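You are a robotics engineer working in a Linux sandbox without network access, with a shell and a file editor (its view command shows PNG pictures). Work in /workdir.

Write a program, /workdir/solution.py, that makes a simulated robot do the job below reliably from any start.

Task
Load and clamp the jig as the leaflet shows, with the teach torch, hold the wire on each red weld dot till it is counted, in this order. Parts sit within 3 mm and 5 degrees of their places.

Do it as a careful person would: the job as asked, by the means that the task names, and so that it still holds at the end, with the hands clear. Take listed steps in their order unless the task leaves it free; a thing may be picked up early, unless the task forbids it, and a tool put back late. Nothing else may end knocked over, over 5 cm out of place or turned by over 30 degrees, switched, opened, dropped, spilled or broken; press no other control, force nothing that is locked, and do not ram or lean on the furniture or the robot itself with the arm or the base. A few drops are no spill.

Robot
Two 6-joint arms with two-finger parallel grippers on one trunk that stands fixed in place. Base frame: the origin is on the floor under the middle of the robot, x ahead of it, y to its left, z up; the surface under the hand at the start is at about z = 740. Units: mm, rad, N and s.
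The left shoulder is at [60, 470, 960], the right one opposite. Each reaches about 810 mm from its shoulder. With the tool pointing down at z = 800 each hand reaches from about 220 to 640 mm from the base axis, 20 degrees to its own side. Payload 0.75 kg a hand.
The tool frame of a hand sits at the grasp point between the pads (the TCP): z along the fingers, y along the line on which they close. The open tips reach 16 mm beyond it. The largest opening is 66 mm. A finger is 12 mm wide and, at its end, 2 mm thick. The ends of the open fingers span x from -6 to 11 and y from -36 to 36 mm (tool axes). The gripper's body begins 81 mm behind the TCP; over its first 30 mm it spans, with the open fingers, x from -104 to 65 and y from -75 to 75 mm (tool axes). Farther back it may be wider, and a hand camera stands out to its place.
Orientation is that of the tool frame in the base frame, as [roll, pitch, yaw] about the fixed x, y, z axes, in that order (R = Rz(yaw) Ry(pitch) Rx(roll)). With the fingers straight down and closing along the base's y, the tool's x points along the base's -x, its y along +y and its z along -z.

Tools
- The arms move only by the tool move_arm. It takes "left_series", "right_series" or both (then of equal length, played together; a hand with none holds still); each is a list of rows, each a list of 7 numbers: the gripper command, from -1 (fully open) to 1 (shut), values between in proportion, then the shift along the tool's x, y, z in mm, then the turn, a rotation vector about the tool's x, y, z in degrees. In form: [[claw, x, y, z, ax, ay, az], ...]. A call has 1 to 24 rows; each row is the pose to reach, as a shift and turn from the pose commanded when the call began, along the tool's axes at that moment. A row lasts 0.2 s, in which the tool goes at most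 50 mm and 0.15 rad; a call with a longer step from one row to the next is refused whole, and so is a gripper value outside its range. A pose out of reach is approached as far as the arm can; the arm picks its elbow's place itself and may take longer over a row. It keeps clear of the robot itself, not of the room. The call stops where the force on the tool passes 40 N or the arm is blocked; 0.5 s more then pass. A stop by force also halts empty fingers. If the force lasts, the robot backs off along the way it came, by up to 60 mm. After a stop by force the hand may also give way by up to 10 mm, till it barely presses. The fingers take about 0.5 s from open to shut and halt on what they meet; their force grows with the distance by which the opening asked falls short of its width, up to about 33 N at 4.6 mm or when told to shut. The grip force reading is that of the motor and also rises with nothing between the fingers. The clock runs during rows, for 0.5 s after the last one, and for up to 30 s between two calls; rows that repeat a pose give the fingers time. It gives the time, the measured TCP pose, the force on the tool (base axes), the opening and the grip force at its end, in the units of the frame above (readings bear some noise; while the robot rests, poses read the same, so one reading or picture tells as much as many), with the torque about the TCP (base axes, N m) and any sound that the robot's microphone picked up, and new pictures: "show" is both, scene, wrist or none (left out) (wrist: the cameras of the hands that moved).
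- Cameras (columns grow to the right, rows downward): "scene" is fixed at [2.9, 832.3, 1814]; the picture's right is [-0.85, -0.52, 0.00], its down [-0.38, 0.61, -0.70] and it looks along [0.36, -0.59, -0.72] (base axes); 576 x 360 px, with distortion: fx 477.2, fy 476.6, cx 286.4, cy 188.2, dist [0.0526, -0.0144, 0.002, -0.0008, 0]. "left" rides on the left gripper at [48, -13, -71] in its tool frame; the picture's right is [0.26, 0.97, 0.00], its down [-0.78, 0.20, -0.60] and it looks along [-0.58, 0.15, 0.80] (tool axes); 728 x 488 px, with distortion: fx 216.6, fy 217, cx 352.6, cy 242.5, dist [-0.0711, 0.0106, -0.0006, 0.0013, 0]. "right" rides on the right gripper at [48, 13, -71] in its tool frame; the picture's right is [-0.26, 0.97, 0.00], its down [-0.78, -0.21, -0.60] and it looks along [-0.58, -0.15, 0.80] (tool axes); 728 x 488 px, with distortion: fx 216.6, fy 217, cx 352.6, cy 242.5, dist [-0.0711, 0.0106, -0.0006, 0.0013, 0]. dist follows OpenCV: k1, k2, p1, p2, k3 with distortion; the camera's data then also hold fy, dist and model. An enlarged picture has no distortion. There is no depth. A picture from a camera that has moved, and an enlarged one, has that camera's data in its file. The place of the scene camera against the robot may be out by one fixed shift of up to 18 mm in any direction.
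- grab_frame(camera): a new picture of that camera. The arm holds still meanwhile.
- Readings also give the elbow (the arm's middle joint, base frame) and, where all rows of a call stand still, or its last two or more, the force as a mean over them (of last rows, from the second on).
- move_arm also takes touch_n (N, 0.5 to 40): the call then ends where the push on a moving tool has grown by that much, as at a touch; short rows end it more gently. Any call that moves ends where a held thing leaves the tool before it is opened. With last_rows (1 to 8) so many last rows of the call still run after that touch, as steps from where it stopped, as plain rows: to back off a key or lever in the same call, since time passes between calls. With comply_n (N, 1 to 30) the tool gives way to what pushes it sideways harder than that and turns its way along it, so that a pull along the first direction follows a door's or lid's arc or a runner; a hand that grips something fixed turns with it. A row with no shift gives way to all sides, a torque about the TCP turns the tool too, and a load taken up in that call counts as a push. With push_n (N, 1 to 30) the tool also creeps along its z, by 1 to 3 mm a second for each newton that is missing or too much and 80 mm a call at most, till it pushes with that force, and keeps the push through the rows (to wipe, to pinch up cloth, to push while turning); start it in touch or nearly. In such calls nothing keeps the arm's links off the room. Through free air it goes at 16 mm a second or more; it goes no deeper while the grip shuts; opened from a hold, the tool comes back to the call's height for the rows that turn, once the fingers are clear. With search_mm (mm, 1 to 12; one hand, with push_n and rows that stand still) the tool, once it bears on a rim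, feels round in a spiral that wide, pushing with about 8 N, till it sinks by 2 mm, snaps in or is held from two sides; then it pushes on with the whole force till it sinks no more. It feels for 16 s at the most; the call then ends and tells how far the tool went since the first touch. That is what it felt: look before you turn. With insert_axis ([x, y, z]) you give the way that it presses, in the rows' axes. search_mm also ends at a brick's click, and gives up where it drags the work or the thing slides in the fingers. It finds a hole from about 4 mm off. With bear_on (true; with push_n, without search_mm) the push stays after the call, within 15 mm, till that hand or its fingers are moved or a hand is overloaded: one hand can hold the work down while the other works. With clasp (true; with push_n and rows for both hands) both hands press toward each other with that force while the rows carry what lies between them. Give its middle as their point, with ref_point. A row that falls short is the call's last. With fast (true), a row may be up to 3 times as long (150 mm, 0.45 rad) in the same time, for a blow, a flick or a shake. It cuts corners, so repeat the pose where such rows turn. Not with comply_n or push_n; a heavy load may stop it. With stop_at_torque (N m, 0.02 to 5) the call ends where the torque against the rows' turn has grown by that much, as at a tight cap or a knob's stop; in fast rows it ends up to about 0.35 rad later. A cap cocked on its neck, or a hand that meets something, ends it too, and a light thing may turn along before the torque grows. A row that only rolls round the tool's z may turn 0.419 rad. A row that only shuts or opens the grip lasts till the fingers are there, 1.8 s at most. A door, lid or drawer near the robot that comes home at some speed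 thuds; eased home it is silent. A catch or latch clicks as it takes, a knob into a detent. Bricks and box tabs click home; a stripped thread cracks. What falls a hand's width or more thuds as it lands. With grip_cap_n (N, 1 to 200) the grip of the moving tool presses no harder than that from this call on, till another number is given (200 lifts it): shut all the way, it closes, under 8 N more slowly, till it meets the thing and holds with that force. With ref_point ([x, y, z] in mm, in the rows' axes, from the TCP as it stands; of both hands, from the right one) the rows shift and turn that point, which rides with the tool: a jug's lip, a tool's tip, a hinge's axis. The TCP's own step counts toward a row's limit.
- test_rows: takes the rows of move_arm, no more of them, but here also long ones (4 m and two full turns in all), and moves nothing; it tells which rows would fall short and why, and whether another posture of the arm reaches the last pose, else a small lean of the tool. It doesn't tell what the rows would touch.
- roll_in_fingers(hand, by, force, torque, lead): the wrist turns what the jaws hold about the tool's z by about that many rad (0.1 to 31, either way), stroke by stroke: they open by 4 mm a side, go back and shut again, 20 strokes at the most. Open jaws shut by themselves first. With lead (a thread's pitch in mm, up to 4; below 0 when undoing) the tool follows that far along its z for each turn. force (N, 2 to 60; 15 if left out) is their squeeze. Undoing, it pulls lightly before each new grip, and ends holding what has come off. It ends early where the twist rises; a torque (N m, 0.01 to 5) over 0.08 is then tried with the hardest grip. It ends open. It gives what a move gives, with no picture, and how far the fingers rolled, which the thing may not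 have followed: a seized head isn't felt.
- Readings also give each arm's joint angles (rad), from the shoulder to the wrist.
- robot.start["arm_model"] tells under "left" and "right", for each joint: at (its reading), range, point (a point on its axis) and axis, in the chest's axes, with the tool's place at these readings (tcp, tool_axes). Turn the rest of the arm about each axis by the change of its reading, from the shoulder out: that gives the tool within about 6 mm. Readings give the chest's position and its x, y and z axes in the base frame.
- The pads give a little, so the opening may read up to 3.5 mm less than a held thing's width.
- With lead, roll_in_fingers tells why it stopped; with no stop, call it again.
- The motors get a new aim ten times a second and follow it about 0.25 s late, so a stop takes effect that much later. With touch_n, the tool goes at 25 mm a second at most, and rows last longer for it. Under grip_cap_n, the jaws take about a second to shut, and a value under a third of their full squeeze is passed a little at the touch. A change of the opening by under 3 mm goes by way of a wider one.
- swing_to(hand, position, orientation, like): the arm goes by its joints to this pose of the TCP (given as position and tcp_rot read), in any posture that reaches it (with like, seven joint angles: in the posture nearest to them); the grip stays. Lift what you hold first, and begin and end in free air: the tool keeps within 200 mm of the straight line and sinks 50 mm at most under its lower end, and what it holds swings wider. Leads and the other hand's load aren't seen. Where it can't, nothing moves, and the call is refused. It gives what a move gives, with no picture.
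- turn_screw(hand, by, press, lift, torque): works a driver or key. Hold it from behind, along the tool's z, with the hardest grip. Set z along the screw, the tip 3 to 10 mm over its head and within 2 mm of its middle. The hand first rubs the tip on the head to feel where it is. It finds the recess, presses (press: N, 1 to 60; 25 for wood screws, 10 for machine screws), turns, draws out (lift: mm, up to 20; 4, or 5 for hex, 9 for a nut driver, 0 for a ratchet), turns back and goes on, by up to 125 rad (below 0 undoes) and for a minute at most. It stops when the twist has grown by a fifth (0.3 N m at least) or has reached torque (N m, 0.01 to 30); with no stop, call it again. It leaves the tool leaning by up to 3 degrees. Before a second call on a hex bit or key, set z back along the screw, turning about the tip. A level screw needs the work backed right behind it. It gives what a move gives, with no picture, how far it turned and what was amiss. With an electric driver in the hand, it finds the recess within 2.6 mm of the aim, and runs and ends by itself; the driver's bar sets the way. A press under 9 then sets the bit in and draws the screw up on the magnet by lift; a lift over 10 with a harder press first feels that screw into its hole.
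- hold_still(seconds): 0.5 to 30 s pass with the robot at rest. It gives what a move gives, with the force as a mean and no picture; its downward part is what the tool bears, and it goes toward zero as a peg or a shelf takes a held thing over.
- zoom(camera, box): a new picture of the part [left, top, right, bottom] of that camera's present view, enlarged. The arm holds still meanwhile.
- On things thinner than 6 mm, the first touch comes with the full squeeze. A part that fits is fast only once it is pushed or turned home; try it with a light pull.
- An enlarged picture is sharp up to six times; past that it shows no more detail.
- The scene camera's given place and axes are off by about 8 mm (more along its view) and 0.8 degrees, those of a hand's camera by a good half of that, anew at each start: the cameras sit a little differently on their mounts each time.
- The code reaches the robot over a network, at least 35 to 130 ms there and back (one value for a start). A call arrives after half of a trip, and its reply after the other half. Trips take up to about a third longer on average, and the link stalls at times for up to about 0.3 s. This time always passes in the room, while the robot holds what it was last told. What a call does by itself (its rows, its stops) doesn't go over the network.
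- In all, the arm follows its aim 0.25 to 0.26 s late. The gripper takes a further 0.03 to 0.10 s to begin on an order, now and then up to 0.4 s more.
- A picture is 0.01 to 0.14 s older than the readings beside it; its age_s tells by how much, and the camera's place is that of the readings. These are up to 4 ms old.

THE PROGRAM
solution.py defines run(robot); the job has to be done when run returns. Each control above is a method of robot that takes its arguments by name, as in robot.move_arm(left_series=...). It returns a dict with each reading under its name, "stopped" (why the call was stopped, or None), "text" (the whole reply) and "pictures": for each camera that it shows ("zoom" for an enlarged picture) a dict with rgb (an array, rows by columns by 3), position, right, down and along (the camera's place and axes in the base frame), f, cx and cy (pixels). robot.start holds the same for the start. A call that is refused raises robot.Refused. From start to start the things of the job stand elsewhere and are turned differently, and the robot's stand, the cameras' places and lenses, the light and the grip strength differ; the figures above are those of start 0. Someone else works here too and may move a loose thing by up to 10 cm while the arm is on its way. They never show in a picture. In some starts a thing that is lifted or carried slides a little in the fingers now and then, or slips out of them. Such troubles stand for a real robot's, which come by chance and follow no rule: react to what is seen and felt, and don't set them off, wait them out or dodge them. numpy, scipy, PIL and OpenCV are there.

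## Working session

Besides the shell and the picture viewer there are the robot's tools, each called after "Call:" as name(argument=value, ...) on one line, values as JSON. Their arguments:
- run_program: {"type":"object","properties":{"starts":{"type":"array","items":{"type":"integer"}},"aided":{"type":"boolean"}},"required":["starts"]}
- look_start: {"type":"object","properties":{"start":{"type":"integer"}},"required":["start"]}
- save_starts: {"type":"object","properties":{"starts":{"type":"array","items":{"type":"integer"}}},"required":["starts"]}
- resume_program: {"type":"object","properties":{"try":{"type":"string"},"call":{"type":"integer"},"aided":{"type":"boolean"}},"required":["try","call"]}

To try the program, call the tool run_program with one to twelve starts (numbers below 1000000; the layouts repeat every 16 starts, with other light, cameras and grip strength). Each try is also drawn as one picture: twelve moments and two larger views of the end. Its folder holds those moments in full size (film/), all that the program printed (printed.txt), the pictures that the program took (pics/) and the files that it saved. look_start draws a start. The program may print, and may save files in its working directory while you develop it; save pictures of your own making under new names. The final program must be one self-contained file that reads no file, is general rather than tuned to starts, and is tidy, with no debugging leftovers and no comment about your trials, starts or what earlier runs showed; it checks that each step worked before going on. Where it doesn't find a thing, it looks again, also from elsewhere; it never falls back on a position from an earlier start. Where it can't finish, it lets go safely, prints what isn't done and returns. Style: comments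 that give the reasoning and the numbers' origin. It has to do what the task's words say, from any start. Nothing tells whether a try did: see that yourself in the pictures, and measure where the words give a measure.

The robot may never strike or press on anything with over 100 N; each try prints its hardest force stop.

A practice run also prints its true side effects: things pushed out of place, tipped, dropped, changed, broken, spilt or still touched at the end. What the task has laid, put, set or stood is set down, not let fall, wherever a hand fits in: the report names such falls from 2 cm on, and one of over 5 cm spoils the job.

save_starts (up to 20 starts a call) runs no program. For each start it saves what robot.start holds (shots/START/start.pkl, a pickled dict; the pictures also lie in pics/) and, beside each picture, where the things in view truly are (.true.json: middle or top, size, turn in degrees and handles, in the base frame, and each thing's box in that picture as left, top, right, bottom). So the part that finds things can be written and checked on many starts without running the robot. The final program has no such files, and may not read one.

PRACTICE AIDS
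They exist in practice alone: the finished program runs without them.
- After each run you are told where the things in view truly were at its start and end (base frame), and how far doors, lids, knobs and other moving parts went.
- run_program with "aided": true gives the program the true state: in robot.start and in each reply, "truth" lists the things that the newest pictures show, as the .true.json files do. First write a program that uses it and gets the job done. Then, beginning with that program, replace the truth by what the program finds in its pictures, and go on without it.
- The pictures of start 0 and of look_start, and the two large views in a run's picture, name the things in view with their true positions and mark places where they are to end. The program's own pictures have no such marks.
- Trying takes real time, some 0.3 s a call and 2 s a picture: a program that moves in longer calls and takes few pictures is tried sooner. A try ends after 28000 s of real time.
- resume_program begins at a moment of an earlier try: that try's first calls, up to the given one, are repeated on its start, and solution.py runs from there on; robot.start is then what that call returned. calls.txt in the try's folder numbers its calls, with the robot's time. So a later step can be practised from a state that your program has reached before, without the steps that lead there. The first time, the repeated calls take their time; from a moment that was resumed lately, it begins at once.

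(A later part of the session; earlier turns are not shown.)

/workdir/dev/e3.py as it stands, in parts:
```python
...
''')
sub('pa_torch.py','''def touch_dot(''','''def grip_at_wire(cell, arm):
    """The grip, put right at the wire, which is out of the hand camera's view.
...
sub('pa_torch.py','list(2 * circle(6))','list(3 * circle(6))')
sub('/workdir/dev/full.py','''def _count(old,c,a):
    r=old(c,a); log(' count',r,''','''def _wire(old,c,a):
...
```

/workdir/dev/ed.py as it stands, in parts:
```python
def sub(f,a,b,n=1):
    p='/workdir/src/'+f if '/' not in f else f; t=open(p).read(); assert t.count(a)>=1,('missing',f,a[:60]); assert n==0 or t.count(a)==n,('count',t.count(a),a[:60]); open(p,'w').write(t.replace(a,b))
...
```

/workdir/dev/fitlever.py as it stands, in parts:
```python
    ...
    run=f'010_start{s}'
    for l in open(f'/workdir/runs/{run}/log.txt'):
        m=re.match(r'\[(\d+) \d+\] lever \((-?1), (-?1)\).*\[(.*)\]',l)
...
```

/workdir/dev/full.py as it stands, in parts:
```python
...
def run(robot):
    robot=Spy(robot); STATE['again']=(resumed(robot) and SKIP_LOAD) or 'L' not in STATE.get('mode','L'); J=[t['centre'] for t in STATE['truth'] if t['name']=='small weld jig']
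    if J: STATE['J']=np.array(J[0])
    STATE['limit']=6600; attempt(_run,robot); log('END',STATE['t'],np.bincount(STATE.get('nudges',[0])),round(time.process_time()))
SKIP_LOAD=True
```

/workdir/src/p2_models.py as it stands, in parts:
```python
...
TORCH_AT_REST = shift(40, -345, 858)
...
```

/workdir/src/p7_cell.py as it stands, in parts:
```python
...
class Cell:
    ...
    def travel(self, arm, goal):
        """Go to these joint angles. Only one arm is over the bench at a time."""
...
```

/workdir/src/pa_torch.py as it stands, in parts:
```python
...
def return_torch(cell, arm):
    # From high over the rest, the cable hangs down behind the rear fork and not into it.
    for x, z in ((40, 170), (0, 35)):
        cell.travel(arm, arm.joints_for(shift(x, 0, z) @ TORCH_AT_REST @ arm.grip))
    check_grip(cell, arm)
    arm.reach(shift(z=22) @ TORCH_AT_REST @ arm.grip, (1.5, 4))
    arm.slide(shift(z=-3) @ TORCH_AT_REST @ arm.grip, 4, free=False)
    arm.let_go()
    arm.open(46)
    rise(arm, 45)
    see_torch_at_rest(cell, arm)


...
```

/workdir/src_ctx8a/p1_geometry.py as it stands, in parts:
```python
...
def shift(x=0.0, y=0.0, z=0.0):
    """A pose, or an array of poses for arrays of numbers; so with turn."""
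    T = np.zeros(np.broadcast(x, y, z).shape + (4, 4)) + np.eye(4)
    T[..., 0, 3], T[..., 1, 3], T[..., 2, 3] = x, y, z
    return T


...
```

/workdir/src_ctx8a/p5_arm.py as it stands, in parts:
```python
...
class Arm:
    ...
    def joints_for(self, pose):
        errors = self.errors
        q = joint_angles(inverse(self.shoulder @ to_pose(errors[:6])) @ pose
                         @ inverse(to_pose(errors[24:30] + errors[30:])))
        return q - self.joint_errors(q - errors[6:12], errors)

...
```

View /workdir/v/a.png

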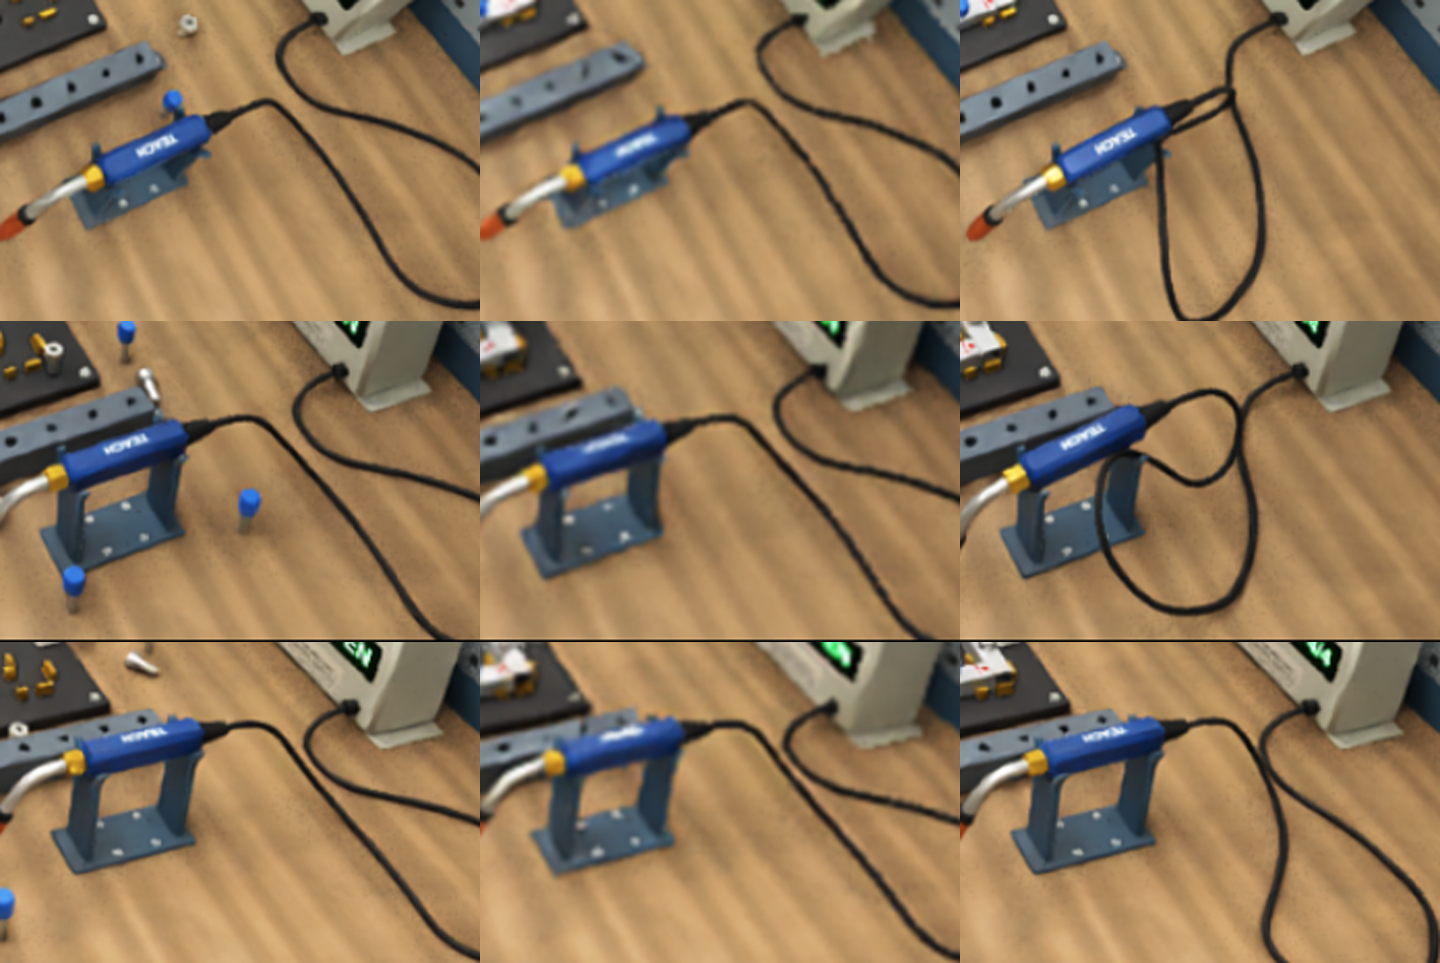

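```bash
cd /workdir; grep -h -i -n "slipped\|left the tool\|Trying again\|Stopped" runs/01[036]_*/log.txt -H | cut -c1-170 | sed 's/runs\///; s/\/log.txt//' | head -60
```

```text
010_start0:14:[63 1200] PRINT Trying again: the bush is not where it was.
010_start0:19:[70 1265] PRINT Trying again: the bush is not where it was.
010_start0:24:[75 1310] PRINT Trying again: the bush is not where it was.
010_start0:29:[81 1366] PRINT Trying again: the bush is not where it was.
010_start0:34:[86 1410] PRINT Trying again: the bush is not where it was.
010_start0:39:[92 1464] PRINT Trying again: the bush is not where it was.
010_start0:44:[99 1521] PRINT Trying again: the bush is not where it was.
010_start0:49:[105 1562] PRINT Trying again: the bush is not where it was.
010_start0:54:[112 1619] PRINT Trying again: the bush is not where it was.
010_start0:59:[116 1643] PRINT Trying again: the bush is not where it was.
010_start0:64:[122 1683] PRINT Trying again: the bush is not where it was.
010_start0:69:[130 1740] PRINT Trying again: the bush is not where it was.
010_start0:74:[137 1799] PRINT Trying again: the bush is not where it was.
010_start0:79:[144 1857] PRINT Trying again: the bush is not where it was.
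010_start0:84:[149 1896] PRINT Trying again: the bush is not where it was.
010_start0:89:[154 1933] PRINT Trying again: the bush is not where it was.
010_start0:94:[159 1971] PRINT Trying again: the bush is not where it was.
010_start0:99:[163 1997] PRINT Trying again: the bush is not where it was.
010_start0:104:[167 2024] PRINT Trying again: the bush is not where it was.
010_start0:109:[172 2061] PRINT Trying again: the bush is not where it was.
010_start0:122:[185 2107]   !! move_arm stopped in row 6 (right hand): the force on the tool passed its limit at 40 N (the readings are from after the stop);
010_start0:184:[245 2276] PRINT Trying again: the right hand does not get to where it is sent.
010_start0:200:[261 2314]   !! move_arm stopped in row 5 (right hand): the force on the tool passed its limit at 40 N (the readings are from after the stop);
010_start0:215:[276 2351]   !! move_arm stopped in row 5 (right hand): the force on the tool passed its limit at 40 N (the readings are from after the stop);
010_start0:232:[293 2395]   !! move_arm stopped in row 5 (left hand): the force on the tool passed its limit at 40 N (the readings are from after the stop); 
010_start0:256:[315 2459] PRINT Trying again: the right hand does not get to where it is sent.
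010_start1:97:[89 1153]   !! move_arm stopped in row 4 (left hand): the force on the tool passed its limit at 46 N (the readings are from after the stop); th
010_start1:162:[137 1435] PRINT Trying again: a clamp's handle is not seen.
010_start1:167:[142 1454] PRINT Trying again: a clamp's handle is not seen.
010_start1:172:[147 1473] PRINT Trying again: a clamp's handle is not seen.
010_start1:177:[152 1492] PRINT Trying again: a clamp's handle is not seen.
010_start1:182:[157 1511] PRINT Trying again: a clamp's handle is not seen.
010_start1:187:[162 1531] PRINT Trying again: a clamp's handle is not seen.
010_start1:192:[167 1549] PRINT Trying again: a clamp's handle is not seen.
010_start1:197:[172 1565] PRINT Trying again: a clamp's handle is not seen.
010_start10:15:[120 1652]   !! move_arm stopped in row 9 (left hand): the force on the tool passed its limit at 40 N (the readings are from after the stop); 
010_start10:32:[137 1694]   !! move_arm stopped in row 9 (left hand): the force on the tool passed its limit at 40 N (the readings are from after the stop); 
010_start10:59:[163 1743]   !! move_arm stopped in row 4 (left hand): the force on the tool passed its limit at 40 N (the readings are from after the stop); 
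010_start10:74:[178 1777]   !! move_arm stopped in row 8 (left hand): the force on the tool passed its limit at 40 N (the readings are from after the stop); 
010_start10:90:[194 1808]   !! move_arm stopped in row 6 (left hand): the force on the tool passed its limit at 40 N (the readings are from after the stop); 
010_start10:113:[216 1853]   !! move_arm stopped in row 6 (left hand): the force on the tool passed its limit at 40 N (the readings are from after the stop);
010_start10:131:[234 1896]   !! move_arm stopped in row 6 (left hand): the force on the tool passed its limit at 40 N (the readings are from after the stop);
010_start10:148:[251 1943]   !! move_arm stopped in row 6 (left hand): the force on the tool passed its limit at 40 N (the readings are from after the stop);
010_start13:60:[399 2424] PRINT Trying again: the right hand does not get to where it is sent.
010_start13:78:[502 2788] PRINT Trying again: no hand can get at the bush.
010_start13:85:[550 3369] PRINT Trying again: no hand can get at the bush.
010_start13:92:[605 3936] PRINT Trying again: no hand can get at the bush.
010_start13:99:[660 4510] PRINT Trying again: no hand can get at the bush.
010_start13:106:[711 5077] PRINT Trying again: no hand can get at the bush.
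010_start13:113:[762 5655] PRINT Trying again: no hand can get at the bush.
010_start13:127:[869 6590] PRINT Trying again: no hand can get at the bush.
010_start13:134:[928 7263] PRINT Trying again: no hand can get at the bush.
010_start13:141:[969 7702] PRINT Trying again: no hand can get at the bush.
010_start13:148:[1021 8273] PRINT Trying again: no hand can get at the bush.
010_start13:201:[1340 10569] PRINT Trying again: the left hand does not get to where it is sent.
010_start13:204:[1361 10605] PRINT Trying again: the left hand does not get to where it is sent.
010_start13:207:[1382 10646] PRINT Trying again: the left hand does not get to where it is sent.
010_start13:210:[1405 10700] PRINT Trying again: the left hand does not get to where it is sent.
010_start13:213:[1426 10747] PRINT Trying again: the left hand does not get to where it is sent.
010_start13:216:[1448 10790] PRINT Trying again: the left hand does not get to where it is sent.
```

```bash
cd /workdir/dev; export OMP_NUM_THREADS=1 OPENBLAS_NUM_THREADS=1; grep -i -c "slipped\|left the tool" ../runs/01[036]_*/log.txt | grep -v ':0'; cat > e5.py <<'E'
from ed import *
sub('pa_torch.py','''    # From high over the rest, the cable hangs down behind the rear fork and not into it.
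    for x, z in ((40, 170), (0, 35)):
        cell.travel(arm, arm.joints_for(shift(x, 0, z) @ TORCH_AT_REST @ arm.grip))
''','''    # The cable has been dragged across the rest. A high bow round its outer side lifts it out of the forks.
    for way in ((0, -120, 200), (80, -60, 130), (0, 0, 35)):
        cell.travel(arm, arm.joints_for(shift(*way) @ TORCH_AT_REST @ arm.grip))
''')
sub('/workdir/dev/full.py',"round(time.process_time()))","round(time.process_time()),__import__('resource').getrusage(0).ru_maxrss//1000,'MB')")
E
python3 e5.py; cat mock.py | head -70; ./build full; (time timeout 560 /usr/bin/env python3 mock.py 0 CT) 2>&1 | tail -5; ./lg /tmp/mock0 | tail -40 | cut -c1-140
```

```text
../runs/013_start25/log.txt:1
# crude kinematic mock, only to catch python errors. usage: mock.py layout mode [slip call numbers]
import sys,os; sys.path.insert(0,'/workdir/dev')
import lib as M, numpy as np, pickle, cv2
from lib import shift,turn,inverse,carry,Thing,length,Rotation
from t3 import world
class Mock:
    class Refused(Exception): pass
    def __init__(s,lay,slips=()):
        arms,s.parts,s.oth=world(lay); s.st=pickle.load(open(f'/workdir/shots/{lay}/start.pkl','rb')); s.J=M.SHOULDERS['left']@inverse(arms[0].shoulder); s.Ji=inverse(s.J)
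        s.T={a.name:a.reading.copy() for a in arms}; s.gap={n:66. for n in s.T}; s.held={}; s.n=0; s.slips=slips; s.rng=np.random.default_rng(lay); s.carried=0; s.t=0
        s.mount={n:inverse(s.T[n])@M.View(s.st['pictures'][n]).pose for n in s.T}; s.start=s.rep(['left','right','scene'])
    def rep(s,cams=(),stopped=None):
        r=dict(stopped=stopped,text='',time=s.t,pictures={c:s.pic(c) for c in cams})
        for n,T in s.T.items(): r.update({n+'_position':T[:3,3].tolist(),n+'_tcp_rot':Rotation.from_matrix(T[:3,:3]).as_euler('xyz').tolist(),n+'_opening':s.gap[n],n+'_joint angles':[0]*7,n+'_contact_force':[0,0,0],n+'_grasp_force':0})
        return r
    def pic(s,c,b=None):
        p=dict(s.st['pictures'][c]); P=M.View(p).pose if c=='scene' else s.T[c]@s.mount[c]
        p.update(position=P[:3,3],right=P[:3,0],down=P[:3,1],along=P[:3,2],dist=np.zeros(5)); h,w=p['rgb'].shape[:2]
        if b: k=w/(b[2]-b[0]); p.update(f=p['f']*k,fy=p['fy']*k,cx=(p['cx']-b[0])*k,cy=(p['cy']-b[1])*k)
        v=M.View(p); v.pose=s.Ji@P; u=np.stack(np.meshgrid(np.arange(w),np.arange(h)),-1); R=(np.dstack([(u-v.middle)/v.focal,np.ones((h,w))])@v.pose[:3,:3].T).astype(np.float32)
        Z=np.full((h,w),1e9,np.float32); im=np.full((h,w,3),70.,np.float32)
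        col={M.BRASS:(200,150,30),M.DARK:(62,62,66),M.BLUE:(50,110,230),M.RED:(210,30,30),M.SLATE:(80,100,125)}
        it=[(x,None,(190,150,100) if x is M.BENCH_TOP else (80,100,125) if x in M.FIXED[-3:] else None) for x in M.FIXED]+[(x,t,None) for t in s.parts+s.oth for x in t.solids]
        if c!='scene': it+=[(x,None,(25,25,25)) for x in M.moved(M.finger_pair(M.FINGER,s.gap[c])+M.finger_pair(M.FINGER_END,s.gap[c]),s.Ji@s.T[c])]
        for x,t,k in it:
            front=carry(inverse(v.pose),x.points)[:,2]>5
            if not front.any(): continue
            px=v.project(x.points); lo,hi=(np.clip(px.min(0)-8,0,v.size).astype(int),np.clip(px.max(0)+9,0,v.size).astype(int)) if front.all() else ((0,0),v.size)
            sl=np.s_[lo[1]:hi[1],lo[0]:hi[0]]; r=R[sl]
            if not r.size: continue
            rate=r@x.planes[:,:3].T.astype(np.float32)+1e-9; cr=-(x.planes@np.r_[v.eye,1]).astype(np.float32)/rate; en=np.where(rate<0,cr,-1e9); t0=en.max(-1); hit=(t0<np.where(rate>0,cr,1e9).min(-1))&(t0>0)&(t0<Z[sl])
            nz=x.planes[en.argmax(-1)[hit],2][:,None]; k=k or (col.get(tuple(x.outline[0,4])) if len(x.outline) else None)
            C=np.array(k)*(.55+.45*np.maximum(nz,0)**3) if k else np.array((110,88,65))+np.array((100,122,145))*np.maximum(nz,0)**3
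            if t and t.kind in M.BARS+(M.BUSH,):
                L=carry(inverse(t.pose),v.eye+r[hit]*t0[hit,None]); X,Y,Zz=abs(L[:,0]),L[:,1],L[:,2]
                C[(np.hypot(X-82*(t.kind is M.RAIL),Y)<{M.RAIL:6.3,M.BUSH:3.8}.get(t.kind,5.3))&(abs(Zz)>11.9)]=35
                if t.kind is M.MARKED: C[(Zz>12.4)&((np.hypot(X-40.5,Y)<3.5)|(abs(X-33)<1)&(abs(Y)<9))]=(210,30,30)
            im[sl][hit]=C; Z[sl][hit]=t0[hit]
        p['rgb']=np.clip(cv2.GaussianBlur(im,(0,0),.7)+s.rng.normal(0,1.5,(h,w,1)),0,255).astype(np.uint8); return p
    def drop(s,n):
        t,_=s.held.pop(n)
        if t.kind in(M.LEVER,M.TORCH): return
        near=[p for k,p in M.SLOTS if k is t.kind and M.distance_between(k,t.pose,p)<9]; t.put(near[0] if near else M.rested(t.kind,M.levelled(t.kind,t.pose))); return t
    def move_arm(s,show=None,**kw):
        n='left' if 'left_series' in kw else 'right'; rows=np.array(kw[n+'_series']); assert 1<=len(rows)<=24 and abs(rows[:,0]).max()<=1; s.t+=len(rows)*.2+.5
        P=[np.eye(4)]+[M.to_pose(r[1:]) for r in rows]
        for a,b in zip(P,P[1:]): d=M.to_step(inverse(a)@b); assert length(d[:3])<=50 and length(d[3:])<=8.59,d
        s.T[n]=s.T[n]@P[-1]; T=s.Ji@s.T[n]; o=33*(1-rows[-1,0]); stop=None
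        if n in s.held:
            t,g=s.held[n]
            if t.kind is M.LEVER: q=M.QUADRANTS[s.oth.index(t)]; t.put(min(M.lever_pose(q,np.arange(101)),key=lambda L:length(carry(L,g)-carry(T,(3.5,0,12)))))
            else: t.put(T@g)
            s.carried+=len(rows)>12
            if o>0: s.drop(n)
            elif len(rows)>12 and s.carried in s.slips and t in s.parts: t.put(t.pose@turn('x',90)); s.drop(n); stop='the held thing left the tool'
        elif o==0 and s.gap[n]>0:
            c=carry(T,(3.5,0,12)); t,x=min(((t,x) for t in s.parts+s.oth for x in t.solids),key=lambda p:p[1].distance(c))
            if x.distance(c)<1: s.held[n]=(t,carry(inverse(t.pose),c) if t.kind is M.LEVER else inverse(T)@t.pose); s.gap[n]=17 if t.kind is M.LEVER else (x.distance(c+np.outer(np.arange(-33,33,.5),T[:3,1]))<0).sum()/2
        if n not in s.held: s.gap[n]=o
        return s.rep([n] if show else [],stop)
    def swing_to(s,**kw): return s.rep()
    def hold_still(s,seconds): s.t+=seconds; return s.rep()
    def grab_frame(s,camera): return s.rep([camera])
    def zoom(s,camera,box): r=s.rep(); r['pictures']['zoom']=s.pic(camera,box); return r
if __name__=='__main__':
    d='/tmp/mock'+sys.argv[1]; os.makedirs(d,exist_ok=True); os.chdir(d); os.system('rm -f dump.pkl')
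    r=Mock(int(sys.argv[1]),[int(x) for x in sys.argv[3:]]); G={'__name__':'sol'}; exec(compile(open('/workdir/solution.py').read(),'/workdir/solution.py','exec'),G)
    if 'L' not in sys.argv[2] and 'E' not in sys.argv[2]: r.parts=[Thing(k,p) for k,p in M.SLOTS]
    if 'STATE' in G: G['STATE']['mode']=sys.argv[2]
    got=set()
end [0, 0, 0, 0, 0, 0, 0, 0, 0, 0, 0, 0] 389

real	0m55.746s
user	0m53.804s
sys	0m2.021s
161 count s -1 [2.8 -.4 -1]
163 count s -1 [2.3 -.5 -2.2]
165 count s -1 [1.9 -.7 -3.4]
167 count s -1 [1.4 -.8 -4.6]
171 grip c(- 0.0) 0.91/2 mv 0.0 [.3 -251.9 915.5] 
172 wire [129.4 0 145.3] [129.3 .1 144.9] 0.81/74
175 count s -1 [1.1 2.6 -1]
177 count s -1 [.6 2.5 -2.2]
179 count s -1 [.2 2.3 -3.4]
181 count s -1 [-.3 2.2 -4.6]
185 grip c(- 0.0) 0.91/2 mv 0.0 [-2.7 -251.9 915.5] 
186 wire [129.4 0 145.3] [129.4 .1 144.8] 0.81/72
189 count s -1 [-1.8 2.4 -1]
191 count s -1 [-2.2 2.2 -2.2]
193 count s -1 [-2.7 2.1 -3.4]
195 count s -1 [-3.1 1.9 -4.6]
199 grip c(- 0.0) 0.90/2 mv 0.0 [-4.2 -254.5 915.5] 
200 wire [129.5 0 145.3] [129.1 .2 145] 0.82/72
203 count s -1 [-3.5 .2 -.8]
205 count s -1 [-4 .1 -1.9]
207 count s -1 [-4.4 -.1 -3.1]
209 count s -1 [-4.9 -.2 -4.3]
213 grip c(- 0.0) 0.90/2 mv 0.0 [-2.7 -257.1 915.5] 
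214 wire [129.4 0 145.3] [129.2 .2 145] 0.83/73
217 count s -1 [-1.8 -2.7 -.8]
219 count s -1 [-2.3 -2.8 -2]
221 count s -1 [-2.7 -3 -3.2]
223 count s -1 [-3.2 -3.1 -4.4]
227 grip c(- 0.0) 0.90/2 mv 0.0 [.3 -257.1 915.5] 
228 wire [129.5 0 145.3] [129.1 .3 145] 0.84/72
231 count s -1 [.9 -2.4 -.7]
233 count s -1 [.5 -2.5 -1.9]
235 count s -1 [0 -2.7 -3.1]
237 count s -1 [-.4 -2.8 -4.3]
238 PRINT Stopped: only 0 dots are counted.
243 grip c(0.63 0.2) 0.89/2 mv 0.2 [39.9 -345.2 893] 
248 TORCH seen c(0.66 0.0) 0.90 [-.1 -.2 -3.2 -.2 -.1 -.1] 
249 PRINT Not done: teaching the weld dots.
249 END 388.7000000000007 [23] 56 637 MB
```

Call:
run_program(starts=[101,105,106,110,113,114,115], aided=true)

```text
start 101: the program ran to its end; ended at 840 s after 378 calls; force stops 0; side effects: none; picture: runs/017_start101/film.png
truly, at the start (base frame, mm): long frame rail middle [457.0, 127.0, 752.0], turned -6.0 degrees; long frame rail middle [390.0, 187.0, 752.0], turned -1.0 degrees; marked cross tube middle [479.0, 287.0, 752.0], turned -15.0 degrees; plain cross tube middle [324.0, 325.0, 752.0], turned -16.0 degrees; marked cross tube middle [618.0, 257.0, 752.0], turned -77.0 degrees; weld bush middle [536.0, -473.0, 758.0], turned 7.0 degrees; weld bush middle [339.0, 20.0, 774.0], turned 135.0 degrees; weld bush middle [365.0, -236.0, 774.0], turned 65.0 degrees; weld bush middle [298.0, -196.0, 758.0], turned 173.0 degrees; locating pin middle [638.0, -309.0, 769.0], turned 20.0 degrees; locating pin middle [335.0, -541.0, 769.0], turned 180.0 degrees; locating pin middle [611.0, 21.0, 769.0], turned -156.0 degrees; teach torch middle [445.0, -435.0, 816.0], turned -180.0 degrees; small weld jig middle [430.0, -90.0, 770.0], turned -90.0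 degrees; first jig toggle clamp middle [308.0, -48.0, 795.0], turned to 100.0 degrees (shut 0.0, open 100.0); second jig toggle clamp middle [308.0, -132.0, 795.0], turned to 100.0 degrees (shut 0.0, open 100.0)
truly, at the end (base frame, mm): long frame rail middle [488.0, -89.0, 768.0], turned -90.0 degrees; long frame rail middle [373.0, -90.0, 768.0], turned 90.0 degrees; marked cross tube middle [431.0, 27.0, 768.0], turned 180.0 degrees; plain cross tube middle [341.0, 151.0, 784.0], turned 30.0 degrees; marked cross tube middle [431.0, -89.0, 768.0], turned 0.0 degrees; weld bush middle [536.0, -473.0, 758.0], turned 7.0 degrees; weld bush middle [266.0, 12.0, 758.0], turned 132.0 degrees; weld bush middle [251.0, -194.0, 758.0], turned 50.0 degrees; weld bush middle [298.0, -196.0, 758.0], turned 173.0 degrees; locating pin middle [638.0, -309.0, 769.0], turned 20.0 degrees; locating pin middle [335.0, -541.0, 769.0], turned 180.0 degrees; locating pin middle [611.0, 21.0, 769.0], turned -156.0 degrees; teach torch middle [445.0, -435.0, 816.0], turned -180.0 degrees; small weld jig middle [430.0, -90.0, 770.0], turned -90.0 degrees; second jig toggle clamp middle [308.0, -132.0, 795.0], turned to 100.0 degrees (shut 0.0, open 100.0); first jig toggle clamp middle [308.0, -48.0, 795.0], turned to 100.0 degrees (shut 0.0, open 100.0)
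truly, parts that move: first jig toggle clamp turns from 0 (shut) to 100 (open) degrees: 100 at the start, 100 to 100 on the way, 100 at the end; second jig toggle clamp turns from 0 (shut) to 100 (open) degrees: 100 at the start, 100 to 100 on the way, 100 at the end; fourth jig toggle clamp turns from 0 (shut) to 100 (open) degrees: 100 at the start, 100 to 100 on the way, 100 at the end; third jig toggle clamp turns from 0 (shut) to 100 (open) degrees: 100 at the start, 100 to 100 on the way, 100 at the end

start 105: the program ran to its end; ended at 736 s after 351 calls; force stops 0; side effects: none; picture: runs/017_start105/film.png
truly, at the start (base frame, mm): long frame rail middle [319.0, -128.0, 752.0], turned 95.0 degrees; long frame rail middle [405.0, 316.0, 752.0], turned -139.0 degrees; marked cross tube middle [627.0, 55.0, 752.0], turned 100.0 degrees; plain cross tube middle [609.0, 252.0, 752.0], turned -130.0 degrees; marked cross tube middle [383.0, 74.0, 752.0], turned 17.0 degrees; weld bush middle [492.0, -128.0, 774.0], turned -113.0 degrees; weld bush middle [383.0, -218.0, 774.0], turned -131.0 degrees; weld bush middle [684.0, -224.0, 758.0], turned -121.0 degrees; weld bush middle [333.0, -302.0, 758.0], turned -15.0 degrees; locating pin middle [643.0, -78.0, 769.0], turned 149.0 degrees; locating pin middle [621.0, -244.0, 769.0], turned 50.0 degrees; locating pin middle [539.0, -330.0, 769.0], turned -98.0 degrees; teach torch middle [495.0, -485.0, 816.0], turned -180.0 degrees; small weld jig middle [480.0, -140.0, 770.0], turned -90.0 degrees; first jig toggle clamp middle [358.0, -98.0, 795.0], turned to 99.6 degrees (shut 0.0, open 100.0); second jig toggle clamp middle [358.0, -182.0, 795.0], turned to 99.6 degrees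 (shut 0.0, open 100.0)
truly, at the end (base frame, mm): long frame rail middle [538.0, -140.0, 768.0], turned 90.0 degrees; long frame rail middle [422.0, -141.0, 768.0], turned -90.0 degrees; marked cross tube middle [480.0, -22.0, 768.0], turned 0.0 degrees; plain cross tube middle [481.0, -140.0, 768.0], turned 0.0 degrees; marked cross tube middle [383.0, 74.0, 752.0], turned 17.0 degrees; weld bush middle [315.0, 40.0, 758.0], turned -46.0 degrees; weld bush middle [383.0, -218.0, 774.0], turned -131.0 degrees; weld bush middle [684.0, -224.0, 758.0], turned -121.0 degrees; weld bush middle [333.0, -302.0, 758.0], turned -15.0 degrees; locating pin middle [643.0, -78.0, 769.0], turned 149.0 degrees; locating pin middle [621.0, -244.0, 769.0], turned 50.0 degrees; locating pin middle [539.0, -330.0, 769.0], turned -98.0 degrees; teach torch middle [495.0, -485.0, 816.0], turned -180.0 degrees; small weld jig middle [480.0, -140.0, 770.0], turned -90.0 degrees; second jig toggle clamp middle [358.0, -182.0, 795.0], turned to 100.0 degrees (shut 0.0, open 100.0); first jig toggle clamp middle [358.0, -98.0, 795.0], turned to 100.0 degrees (shut 0.0, open 100.0)
truly, parts that move: first jig toggle clamp turns from 0 (shut) to 100 (open) degrees: 99.6 at the start, 99.6 to 100 on the way, 100 at the end; second jig toggle clamp turns from 0 (shut) to 100 (open) degrees: 99.6 at the start, 99.6 to 100 on the way, 100 at the end; fourth jig toggle clamp turns from 0 (shut) to 100 (open) degrees: 100 at the start, 100 to 100 on the way, 100 at the end; third jig toggle clamp turns from 0 (shut) to 100 (open) degrees: 100 at the start, 100 to 100 on the way, 100 at the end

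start 106: the program ran to its end; ended at 676 s after 347 calls; force stops 0; side effects: none; picture: runs/017_start106/film.png
truly, at the start (base frame, mm): long frame rail middle [413.0, 328.0, 752.0], turned 176.0 degrees; long frame rail middle [500.0, 419.0, 752.0], turned -7.0 degrees; marked cross tube middle [582.0, 548.0, 752.0], turned 147.0 degrees; plain cross tube middle [379.0, 536.0, 752.0], turned -8.0 degrees; marked cross tube middle [290.0, 439.0, 752.0], turned 83.0 degrees; weld bush middle [575.0, 34.0, 749.0], turned 106.0 degrees; weld bush middle [483.0, 6.0, 774.0], turned -50.0 degrees; weld bush middle [486.0, 54.0, 774.0], turned 66.0 degrees; weld bush middle [495.0, 191.0, 774.0], turned -92.0 degrees; locating pin middle [541.0, -178.0, 769.0], turned -98.0 degrees; locating pin middle [597.0, 4.0, 769.0], turned -119.0 degrees; locating pin middle [625.0, -59.0, 769.0], turned 62.0 degrees; teach torch middle [445.0, -235.0, 816.0], turned -180.0 degrees; small weld jig middle [430.0, 110.0, 770.0], turned -90.0 degrees; first jig toggle clamp middle [308.0, 152.0, 795.0], turned to 100.0 degrees (shut 0.0, open 100.0); second jig toggle clamp middle [308.0, 68.0, 795.0], turned to 100.0 degrees (shut 0.0, open 100.0)
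truly, at the end (base frame, mm): long frame rail middle [488.0, 110.0, 768.0], turned -90.0 degrees; long frame rail middle [373.0, 110.0, 768.0], turned -90.0 degrees; marked cross tube middle [431.0, 110.0, 768.0], turned 180.0 degrees; plain cross tube middle [409.0, 531.0, 784.0], turned 88.0 degrees; marked cross tube middle [431.0, 228.0, 768.0], turned -180.0 degrees; weld bush middle [575.0, 34.0, 749.0], turned 106.0 degrees; weld bush middle [265.0, 5.0, 758.0], turned 49.0 degrees; weld bush middle [589.0, 207.0, 758.0], turned 28.0 degrees; weld bush middle [590.0, 278.0, 758.0], turned 158.0 degrees; locating pin middle [541.0, -178.0, 769.0], turned -98.0 degrees; locating pin middle [597.0, 4.0, 769.0], turned -119.0 degrees; locating pin middle [625.0, -59.0, 769.0], turned 62.0 degrees; teach torch middle [445.0, -235.0, 816.0], turned -180.0 degrees; small weld jig middle [430.0, 110.0, 770.0], turned -90.0 degrees; first jig toggle clamp middle [308.0, 152.0, 795.0], turned to 100.0 degrees (shut 0.0, open 100.0); second jig toggle clamp middle [308.0, 68.0, 795.0], turned to 100.0 degrees (shut 0.0, open 100.0)
truly, parts that move: first jig toggle clamp turns from 0 (shut) to 100 (open) degrees: 100 at the start, 100 to 100 on the way, 100 at the end; second jig toggle clamp turns from 0 (shut) to 100 (open) degrees: 100 at the start, 100 to 100 on the way, 100 at the end; third jig toggle clamp turns from 0 (shut) to 100 (open) degrees: 100 at the start, 100 to 100 on the way, 100 at the end; fourth jig toggle clamp turns from 0 (shut) to 100 (open) degrees: 100 at the start, 100 to 100 on the way, 100 at the end

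start 110: the program ran to its end; ended at 809 s after 477 calls; force stops 0; side effects: none; picture: runs/017_start110/film.png
truly, at the start (base frame, mm): long frame rail middle [580.0, 461.0, 752.0], turned -163.0 degrees; long frame rail middle [548.0, 321.0, 752.0], turned 171.0 degrees; marked cross tube middle [386.0, 470.0, 752.0], turned 135.0 degrees; plain cross tube middle [310.0, 194.0, 752.0], turned -56.0 degrees; marked cross tube middle [359.0, 325.0, 752.0], turned -140.0 degrees; weld bush middle [516.0, 53.0, 774.0], turned -45.0 degrees; weld bush middle [344.0, -77.0, 758.0], turned -180.0 degrees; weld bush middle [325.0, 49.0, 758.0], turned -48.0 degrees; weld bush middle [590.0, 67.0, 774.0], turned 61.0 degrees; locating pin middle [325.0, -234.0, 769.0], turned 102.0 degrees; locating pin middle [579.0, -389.0, 769.0], turned -24.0 degrees; teach torch middle [495.0, -285.0, 816.0], turned -180.0 degrees; small weld jig middle [480.0, 60.0, 770.0], turned -90.0 degrees; first jig toggle clamp middle [358.0, 102.0, 795.0], turned to 100.0 degrees (shut 0.0, open 100.0); second jig toggle clamp middle [358.0, 18.0, 795.0], turned to 100.0 degrees (shut 0.0, open 100.0); third jig toggle clamp middle [602.0, 102.0, 795.0], turned to 100.0 degrees (shut 0.0, open 100.0)
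truly, at the end (base frame, mm): long frame rail middle [422.0, 60.0, 768.0], turned 90.0 degrees; long frame rail middle [538.0, 60.0, 768.0], turned 90.0 degrees; marked cross tube middle [480.0, -57.0, 768.0], turned 0.0 degrees; plain cross tube middle [480.0, 60.0, 768.0], turned 0.0 degrees; marked cross tube middle [480.0, 178.0, 768.0], turned 0.0 degrees; weld bush middle [309.0, -26.0, 749.0], turned -78.0 degrees; weld bush middle [344.0, -77.0, 758.0], turned -180.0 degrees; weld bush middle [325.0, 49.0, 758.0], turned -48.0 degrees; weld bush middle [590.0, 67.0, 774.0], turned 61.0 degrees; locating pin middle [480.0, 177.0, 773.0], turned 65.0 degrees; locating pin middle [480.0, 60.0, 773.0], turned -42.0 degrees; locating pin middle [654.0, -16.0, 748.0], turned -37.0 degrees; teach torch middle [495.0, -285.0, 816.0], turned -180.0 degrees; small weld jig middle [480.0, 60.0, 770.0], turned -90.0 degrees; first jig toggle clamp middle [358.0, 102.0, 795.0], turned to 100.0 degrees (shut 0.0, open 100.0); second jig toggle clamp middle [358.0, 18.0, 795.0], turned to 100.0 degrees (shut 0.0, open 100.0)
truly, parts that move: first jig toggle clamp turns from 0 (shut) to 100 (open) degrees: 100 at the start, 100 to 100 on the way, 100 at the end; second jig toggle clamp turns from 0 (shut) to 100 (open) degrees: 100 at the start, 100 to 100 on the way, 100 at the end; third jig toggle clamp turns from 0 (shut) to 100 (open) degrees: 100 at the start, 100 to 100 on the way, 100 at the end; fourth jig toggle clamp turns from 0 (shut) to 100 (open) degrees: 100 at the start, 100 to 100 on the way, 100 at the end

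start 113: the program ran to its end; ended at 827 s after 326 calls; force stops 0; side effects: none; picture: runs/017_start113/film.png
truly, at the start (base frame, mm): long frame rail middle [583.0, 271.0, 752.0], turned 23.0 degrees; long frame rail middle [483.0, 82.0, 752.0], turned 1.0 degrees; marked cross tube middle [393.0, 156.0, 752.0], turned 50.0 degrees; plain cross tube middle [452.0, 15.0, 752.0], turned -13.0 degrees; marked cross tube middle [603.0, 169.0, 752.0], turned 9.0 degrees; weld bush middle [524.0, -615.0, 758.0], turned -160.0 degrees; weld bush middle [575.0, -218.0, 774.0], turned -69.0 degrees; weld bush middle [477.0, -245.0, 774.0], turned -41.0 degrees; weld bush middle [536.0, -150.0, 765.0], turned 87.0 degrees; locating pin middle [369.0, -471.0, 769.0], turned -47.0 degrees; locating pin middle [608.0, -629.0, 769.0], turned 36.0 degrees; locating pin middle [699.0, -281.0, 769.0], turned 69.0 degrees; teach torch middle [545.0, -535.0, 816.0], turned -180.0 degrees; small weld jig middle [530.0, -190.0, 770.0], turned -90.0 degrees; first jig toggle clamp middle [408.0, -148.0, 795.0], turned to 100.0 degrees (shut 0.0, open 100.0); second jig toggle clamp middle [408.0, -232.0, 795.0], turned to 100.0 degrees (shut 0.0, open 100.0)
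truly, at the end (base frame, mm): long frame rail middle [583.0, 271.0, 752.0], turned 23.0 degrees; long frame rail middle [367.0, 85.0, 870.0], turned 85.0 degrees; marked cross tube middle [397.0, 159.0, 752.0], turned 51.0 degrees; plain cross tube middle [452.0, 15.0, 752.0], turned -13.0 degrees; marked cross tube middle [603.0, 169.0, 752.0], turned 9.0 degrees; weld bush middle [524.0, -615.0, 758.0], turned -160.0 degrees; weld bush middle [365.0, -280.0, 758.0], turned -11.0 degrees; weld bush middle [364.0, -325.0, 758.0], turned 37.0 degrees; weld bush middle [358.0, -101.0, 749.0], turned 54.0 degrees; locating pin middle [369.0, -471.0, 769.0], turned -47.0 degrees; locating pin middle [608.0, -629.0, 769.0], turned 36.0 degrees; locating pin middle [699.0, -281.0, 769.0], turned 69.0 degrees; teach torch middle [545.0, -535.0, 816.0], turned -180.0 degrees; small weld jig middle [530.0, -190.0, 770.0], turned -90.0 degrees; second jig toggle clamp middle [408.0, -232.0, 795.0], turned to 100.0 degrees (shut 0.0, open 100.0); first jig toggle clamp middle [408.0, -148.0, 795.0], turned to 100.0 degrees (shut 0.0, open 100.0)
truly, parts that move: first jig toggle clamp turns from 0 (shut) to 100 (open) degrees: 100 at the start, 100 to 100 on the way, 100 at the end; second jig toggle clamp turns from 0 (shut) to 100 (open) degrees: 100 at the start, 100 to 100 on the way, 100 at the end; fourth jig toggle clamp turns from 0 (shut) to 100 (open) degrees: 100 at the start, 100 to 100 on the way, 100 at the end; third jig toggle clamp turns from 0 (shut) to 100 (open) degrees: 100 at the start, 100 to 100 on the way, 100 at the end

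start 114: the program ran to its end; ended at 1408 s after 725 calls; force stops 0; side effects: none; picture: runs/017_start114/film.png
truly, at the start (base frame, mm): long frame rail middle [468.0, 173.0, 752.0], turned 3.0 degrees; long frame rail middle [475.0, 224.0, 752.0], turned -1.0 degrees; marked cross tube middle [340.0, 368.0, 752.0], turned -144.0 degrees; plain cross tube middle [568.0, 362.0, 752.0], turned -30.0 degrees; marked cross tube middle [678.0, 225.0, 752.0], turned 72.0 degrees; weld bush middle [543.0, -77.0, 774.0], turned 95.0 degrees; weld bush middle [646.0, -129.0, 758.0], turned 176.0 degrees; weld bush middle [307.0, -133.0, 758.0], turned -107.0 degrees; weld bush middle [500.0, -323.0, 749.0], turned 161.0 degrees; locating pin middle [673.0, -173.0, 769.0], turned 103.0 degrees; locating pin middle [575.0, -470.0, 769.0], turned 129.0 degrees; locating pin middle [328.0, -434.0, 769.0], turned -172.0 degrees; teach torch middle [495.0, -385.0, 816.0], turned -180.0 degrees; small weld jig middle [480.0, -40.0, 770.0], turned -90.0 degrees; first jig toggle clamp middle [358.0, 2.0, 795.0], turned to 100.0 degrees (shut 0.0, open 100.0); second jig toggle clamp middle [358.0, -82.0, 795.0], turned to 100.0 degrees (shut 0.0, open 100.0)
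truly, at the end (base frame, mm): long frame rail middle [537.0, -39.0, 768.0], turned -90.0 degrees; long frame rail middle [423.0, -39.0, 768.0], turned -90.0 degrees; marked cross tube middle [480.0, -157.0, 768.0], turned 0.0 degrees; plain cross tube middle [480.0, -40.0, 768.0], turned -180.0 degrees; marked cross tube middle [480.0, 78.0, 768.0], turned 180.0 degrees; weld bush middle [537.0, -121.0, 775.0], turned 164.0 degrees; weld bush middle [537.0, 43.0, 775.0], turned 160.0 degrees; weld bush middle [422.0, 43.0, 775.0], turned 35.0 degrees; weld bush middle [423.0, -121.0, 775.0], turned -3.0 degrees; locating pin middle [480.0, 78.0, 773.0], turned 123.0 degrees; locating pin middle [480.0, -157.0, 773.0], turned -56.0 degrees; locating pin middle [480.0, -40.0, 773.0], turned 106.0 degrees; teach torch middle [496.0, -385.0, 816.0], turned -180.0 degrees; small weld jig middle [480.0, -40.0, 770.0], turned -90.0 degrees; second jig toggle clamp middle [389.0, -82.0, 815.0], turned to -0.0 degrees (shut 0.0, open 100.0); first jig toggle clamp middle [389.0, 2.0, 815.0], turned to -0.0 degrees (shut 0.0, open 100.0)
truly, parts that move: first jig toggle clamp turns from 0 (shut) to 100 (open) degrees: 100 at the start, -0 to 100 on the way, -0 at the end; second jig toggle clamp turns from 0 (shut) to 100 (open) degrees: 100 at the start, -0 to 100 on the way, -0 at the end; fourth jig toggle clamp turns from 0 (shut) to 100 (open) degrees: 100 at the start, -0 to 100 on the way, -0 at the end; third jig toggle clamp turns from 0 (shut) to 100 (open) degrees: 100 at the start, -0 to 100 on the way, -0 at the end

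start 115: the program ran to its end; ended at 1387 s after 790 calls; force stops 3, the hardest at 40 N; side effects: none; picture: runs/017_start115/film.png
truly, at the start (base frame, mm): long frame rail middle [478.0, 220.0, 752.0], turned 1.0 degrees; long frame rail middle [649.0, 78.0, 752.0], turned 85.0 degrees; marked cross tube middle [450.0, 322.0, 752.0], turned 172.0 degrees; plain cross tube middle [524.0, 406.0, 752.0], turned 10.0 degrees; marked cross tube middle [638.0, 299.0, 752.0], turned -105.0 degrees; weld bush middle [331.0, -41.0, 758.0], turned 7.0 degrees; weld bush middle [455.0, -100.0, 774.0], turned -39.0 degrees; weld bush middle [527.0, -467.0, 758.0], turned 97.0 degrees; weld bush middle [298.0, -308.0, 758.0], turned -150.0 degrees; locating pin middle [492.0, -236.0, 769.0], turned -47.0 degrees; locating pin middle [420.0, -238.0, 769.0], turned -172.0 degrees; locating pin middle [667.0, -105.0, 769.0], turned -78.0 degrees; teach torch middle [495.0, -385.0, 816.0], turned -180.0 degrees; small weld jig middle [480.0, -40.0, 770.0], turned -90.0 degrees; second jig toggle clamp middle [358.0, -82.0, 795.0], turned to 100.0 degrees (shut 0.0, open 100.0); first jig toggle clamp middle [358.0, 2.0, 795.0], turned to 100.0 degrees (shut 0.0, open 100.0)
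truly, at the end (base frame, mm): long frame rail middle [537.0, -40.0, 768.0], turned -90.0 degrees; long frame rail middle [422.0, -40.0, 768.0], turned 90.0 degrees; marked cross tube middle [480.0, 78.0, 768.0], turned 0.0 degrees; plain cross tube middle [480.0, -40.0, 768.0], turned -180.0 degrees; marked cross tube middle [479.0, -158.0, 768.0], turned 0.0 degrees; weld bush middle [537.0, 42.0, 775.0], turned -8.0 degrees; weld bush middle [423.0, 42.0, 775.0], turned -100.0 degrees; weld bush middle [422.0, -123.0, 775.0], turned -171.0 degrees; weld bush middle [537.0, -122.0, 775.0], turned 50.0 degrees; locating pin middle [480.0, -40.0, 773.0], turned 124.0 degrees; locating pin middle [480.0, -157.0, 773.0], turned 155.0 degrees; locating pin middle [480.0, 78.0, 773.0], turned -42.0 degrees; teach torch middle [495.0, -386.0, 816.0], turned 180.0 degrees; small weld jig middle [480.0, -40.0, 770.0], turned -90.0 degrees; second jig toggle clamp middle [389.0, -82.0, 815.0], turned to 0.0 degrees (shut 0.0, open 100.0); first jig toggle clamp middle [389.0, 2.0, 815.0], turned to -0.0 degrees (shut 0.0, open 100.0)
truly, parts that move: second jig toggle clamp turns from 0 (shut) to 100 (open) degrees: 100 at the start, -0 to 100 on the way, 0 at the end; first jig toggle clamp turns from 0 (shut) to 100 (open) degrees: 100 at the start, -0 to 100 on the way, -0 at the end; fourth jig toggle clamp turns from 0 (shut) to 100 (open) degrees: 100 at the start, -0 to 100 on the way, -0 at the end; third jig toggle clamp turns from 0 (shut) to 100 (open) degrees: 99.8 at the start, -0 to 100 on the way, -0 at the end
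```

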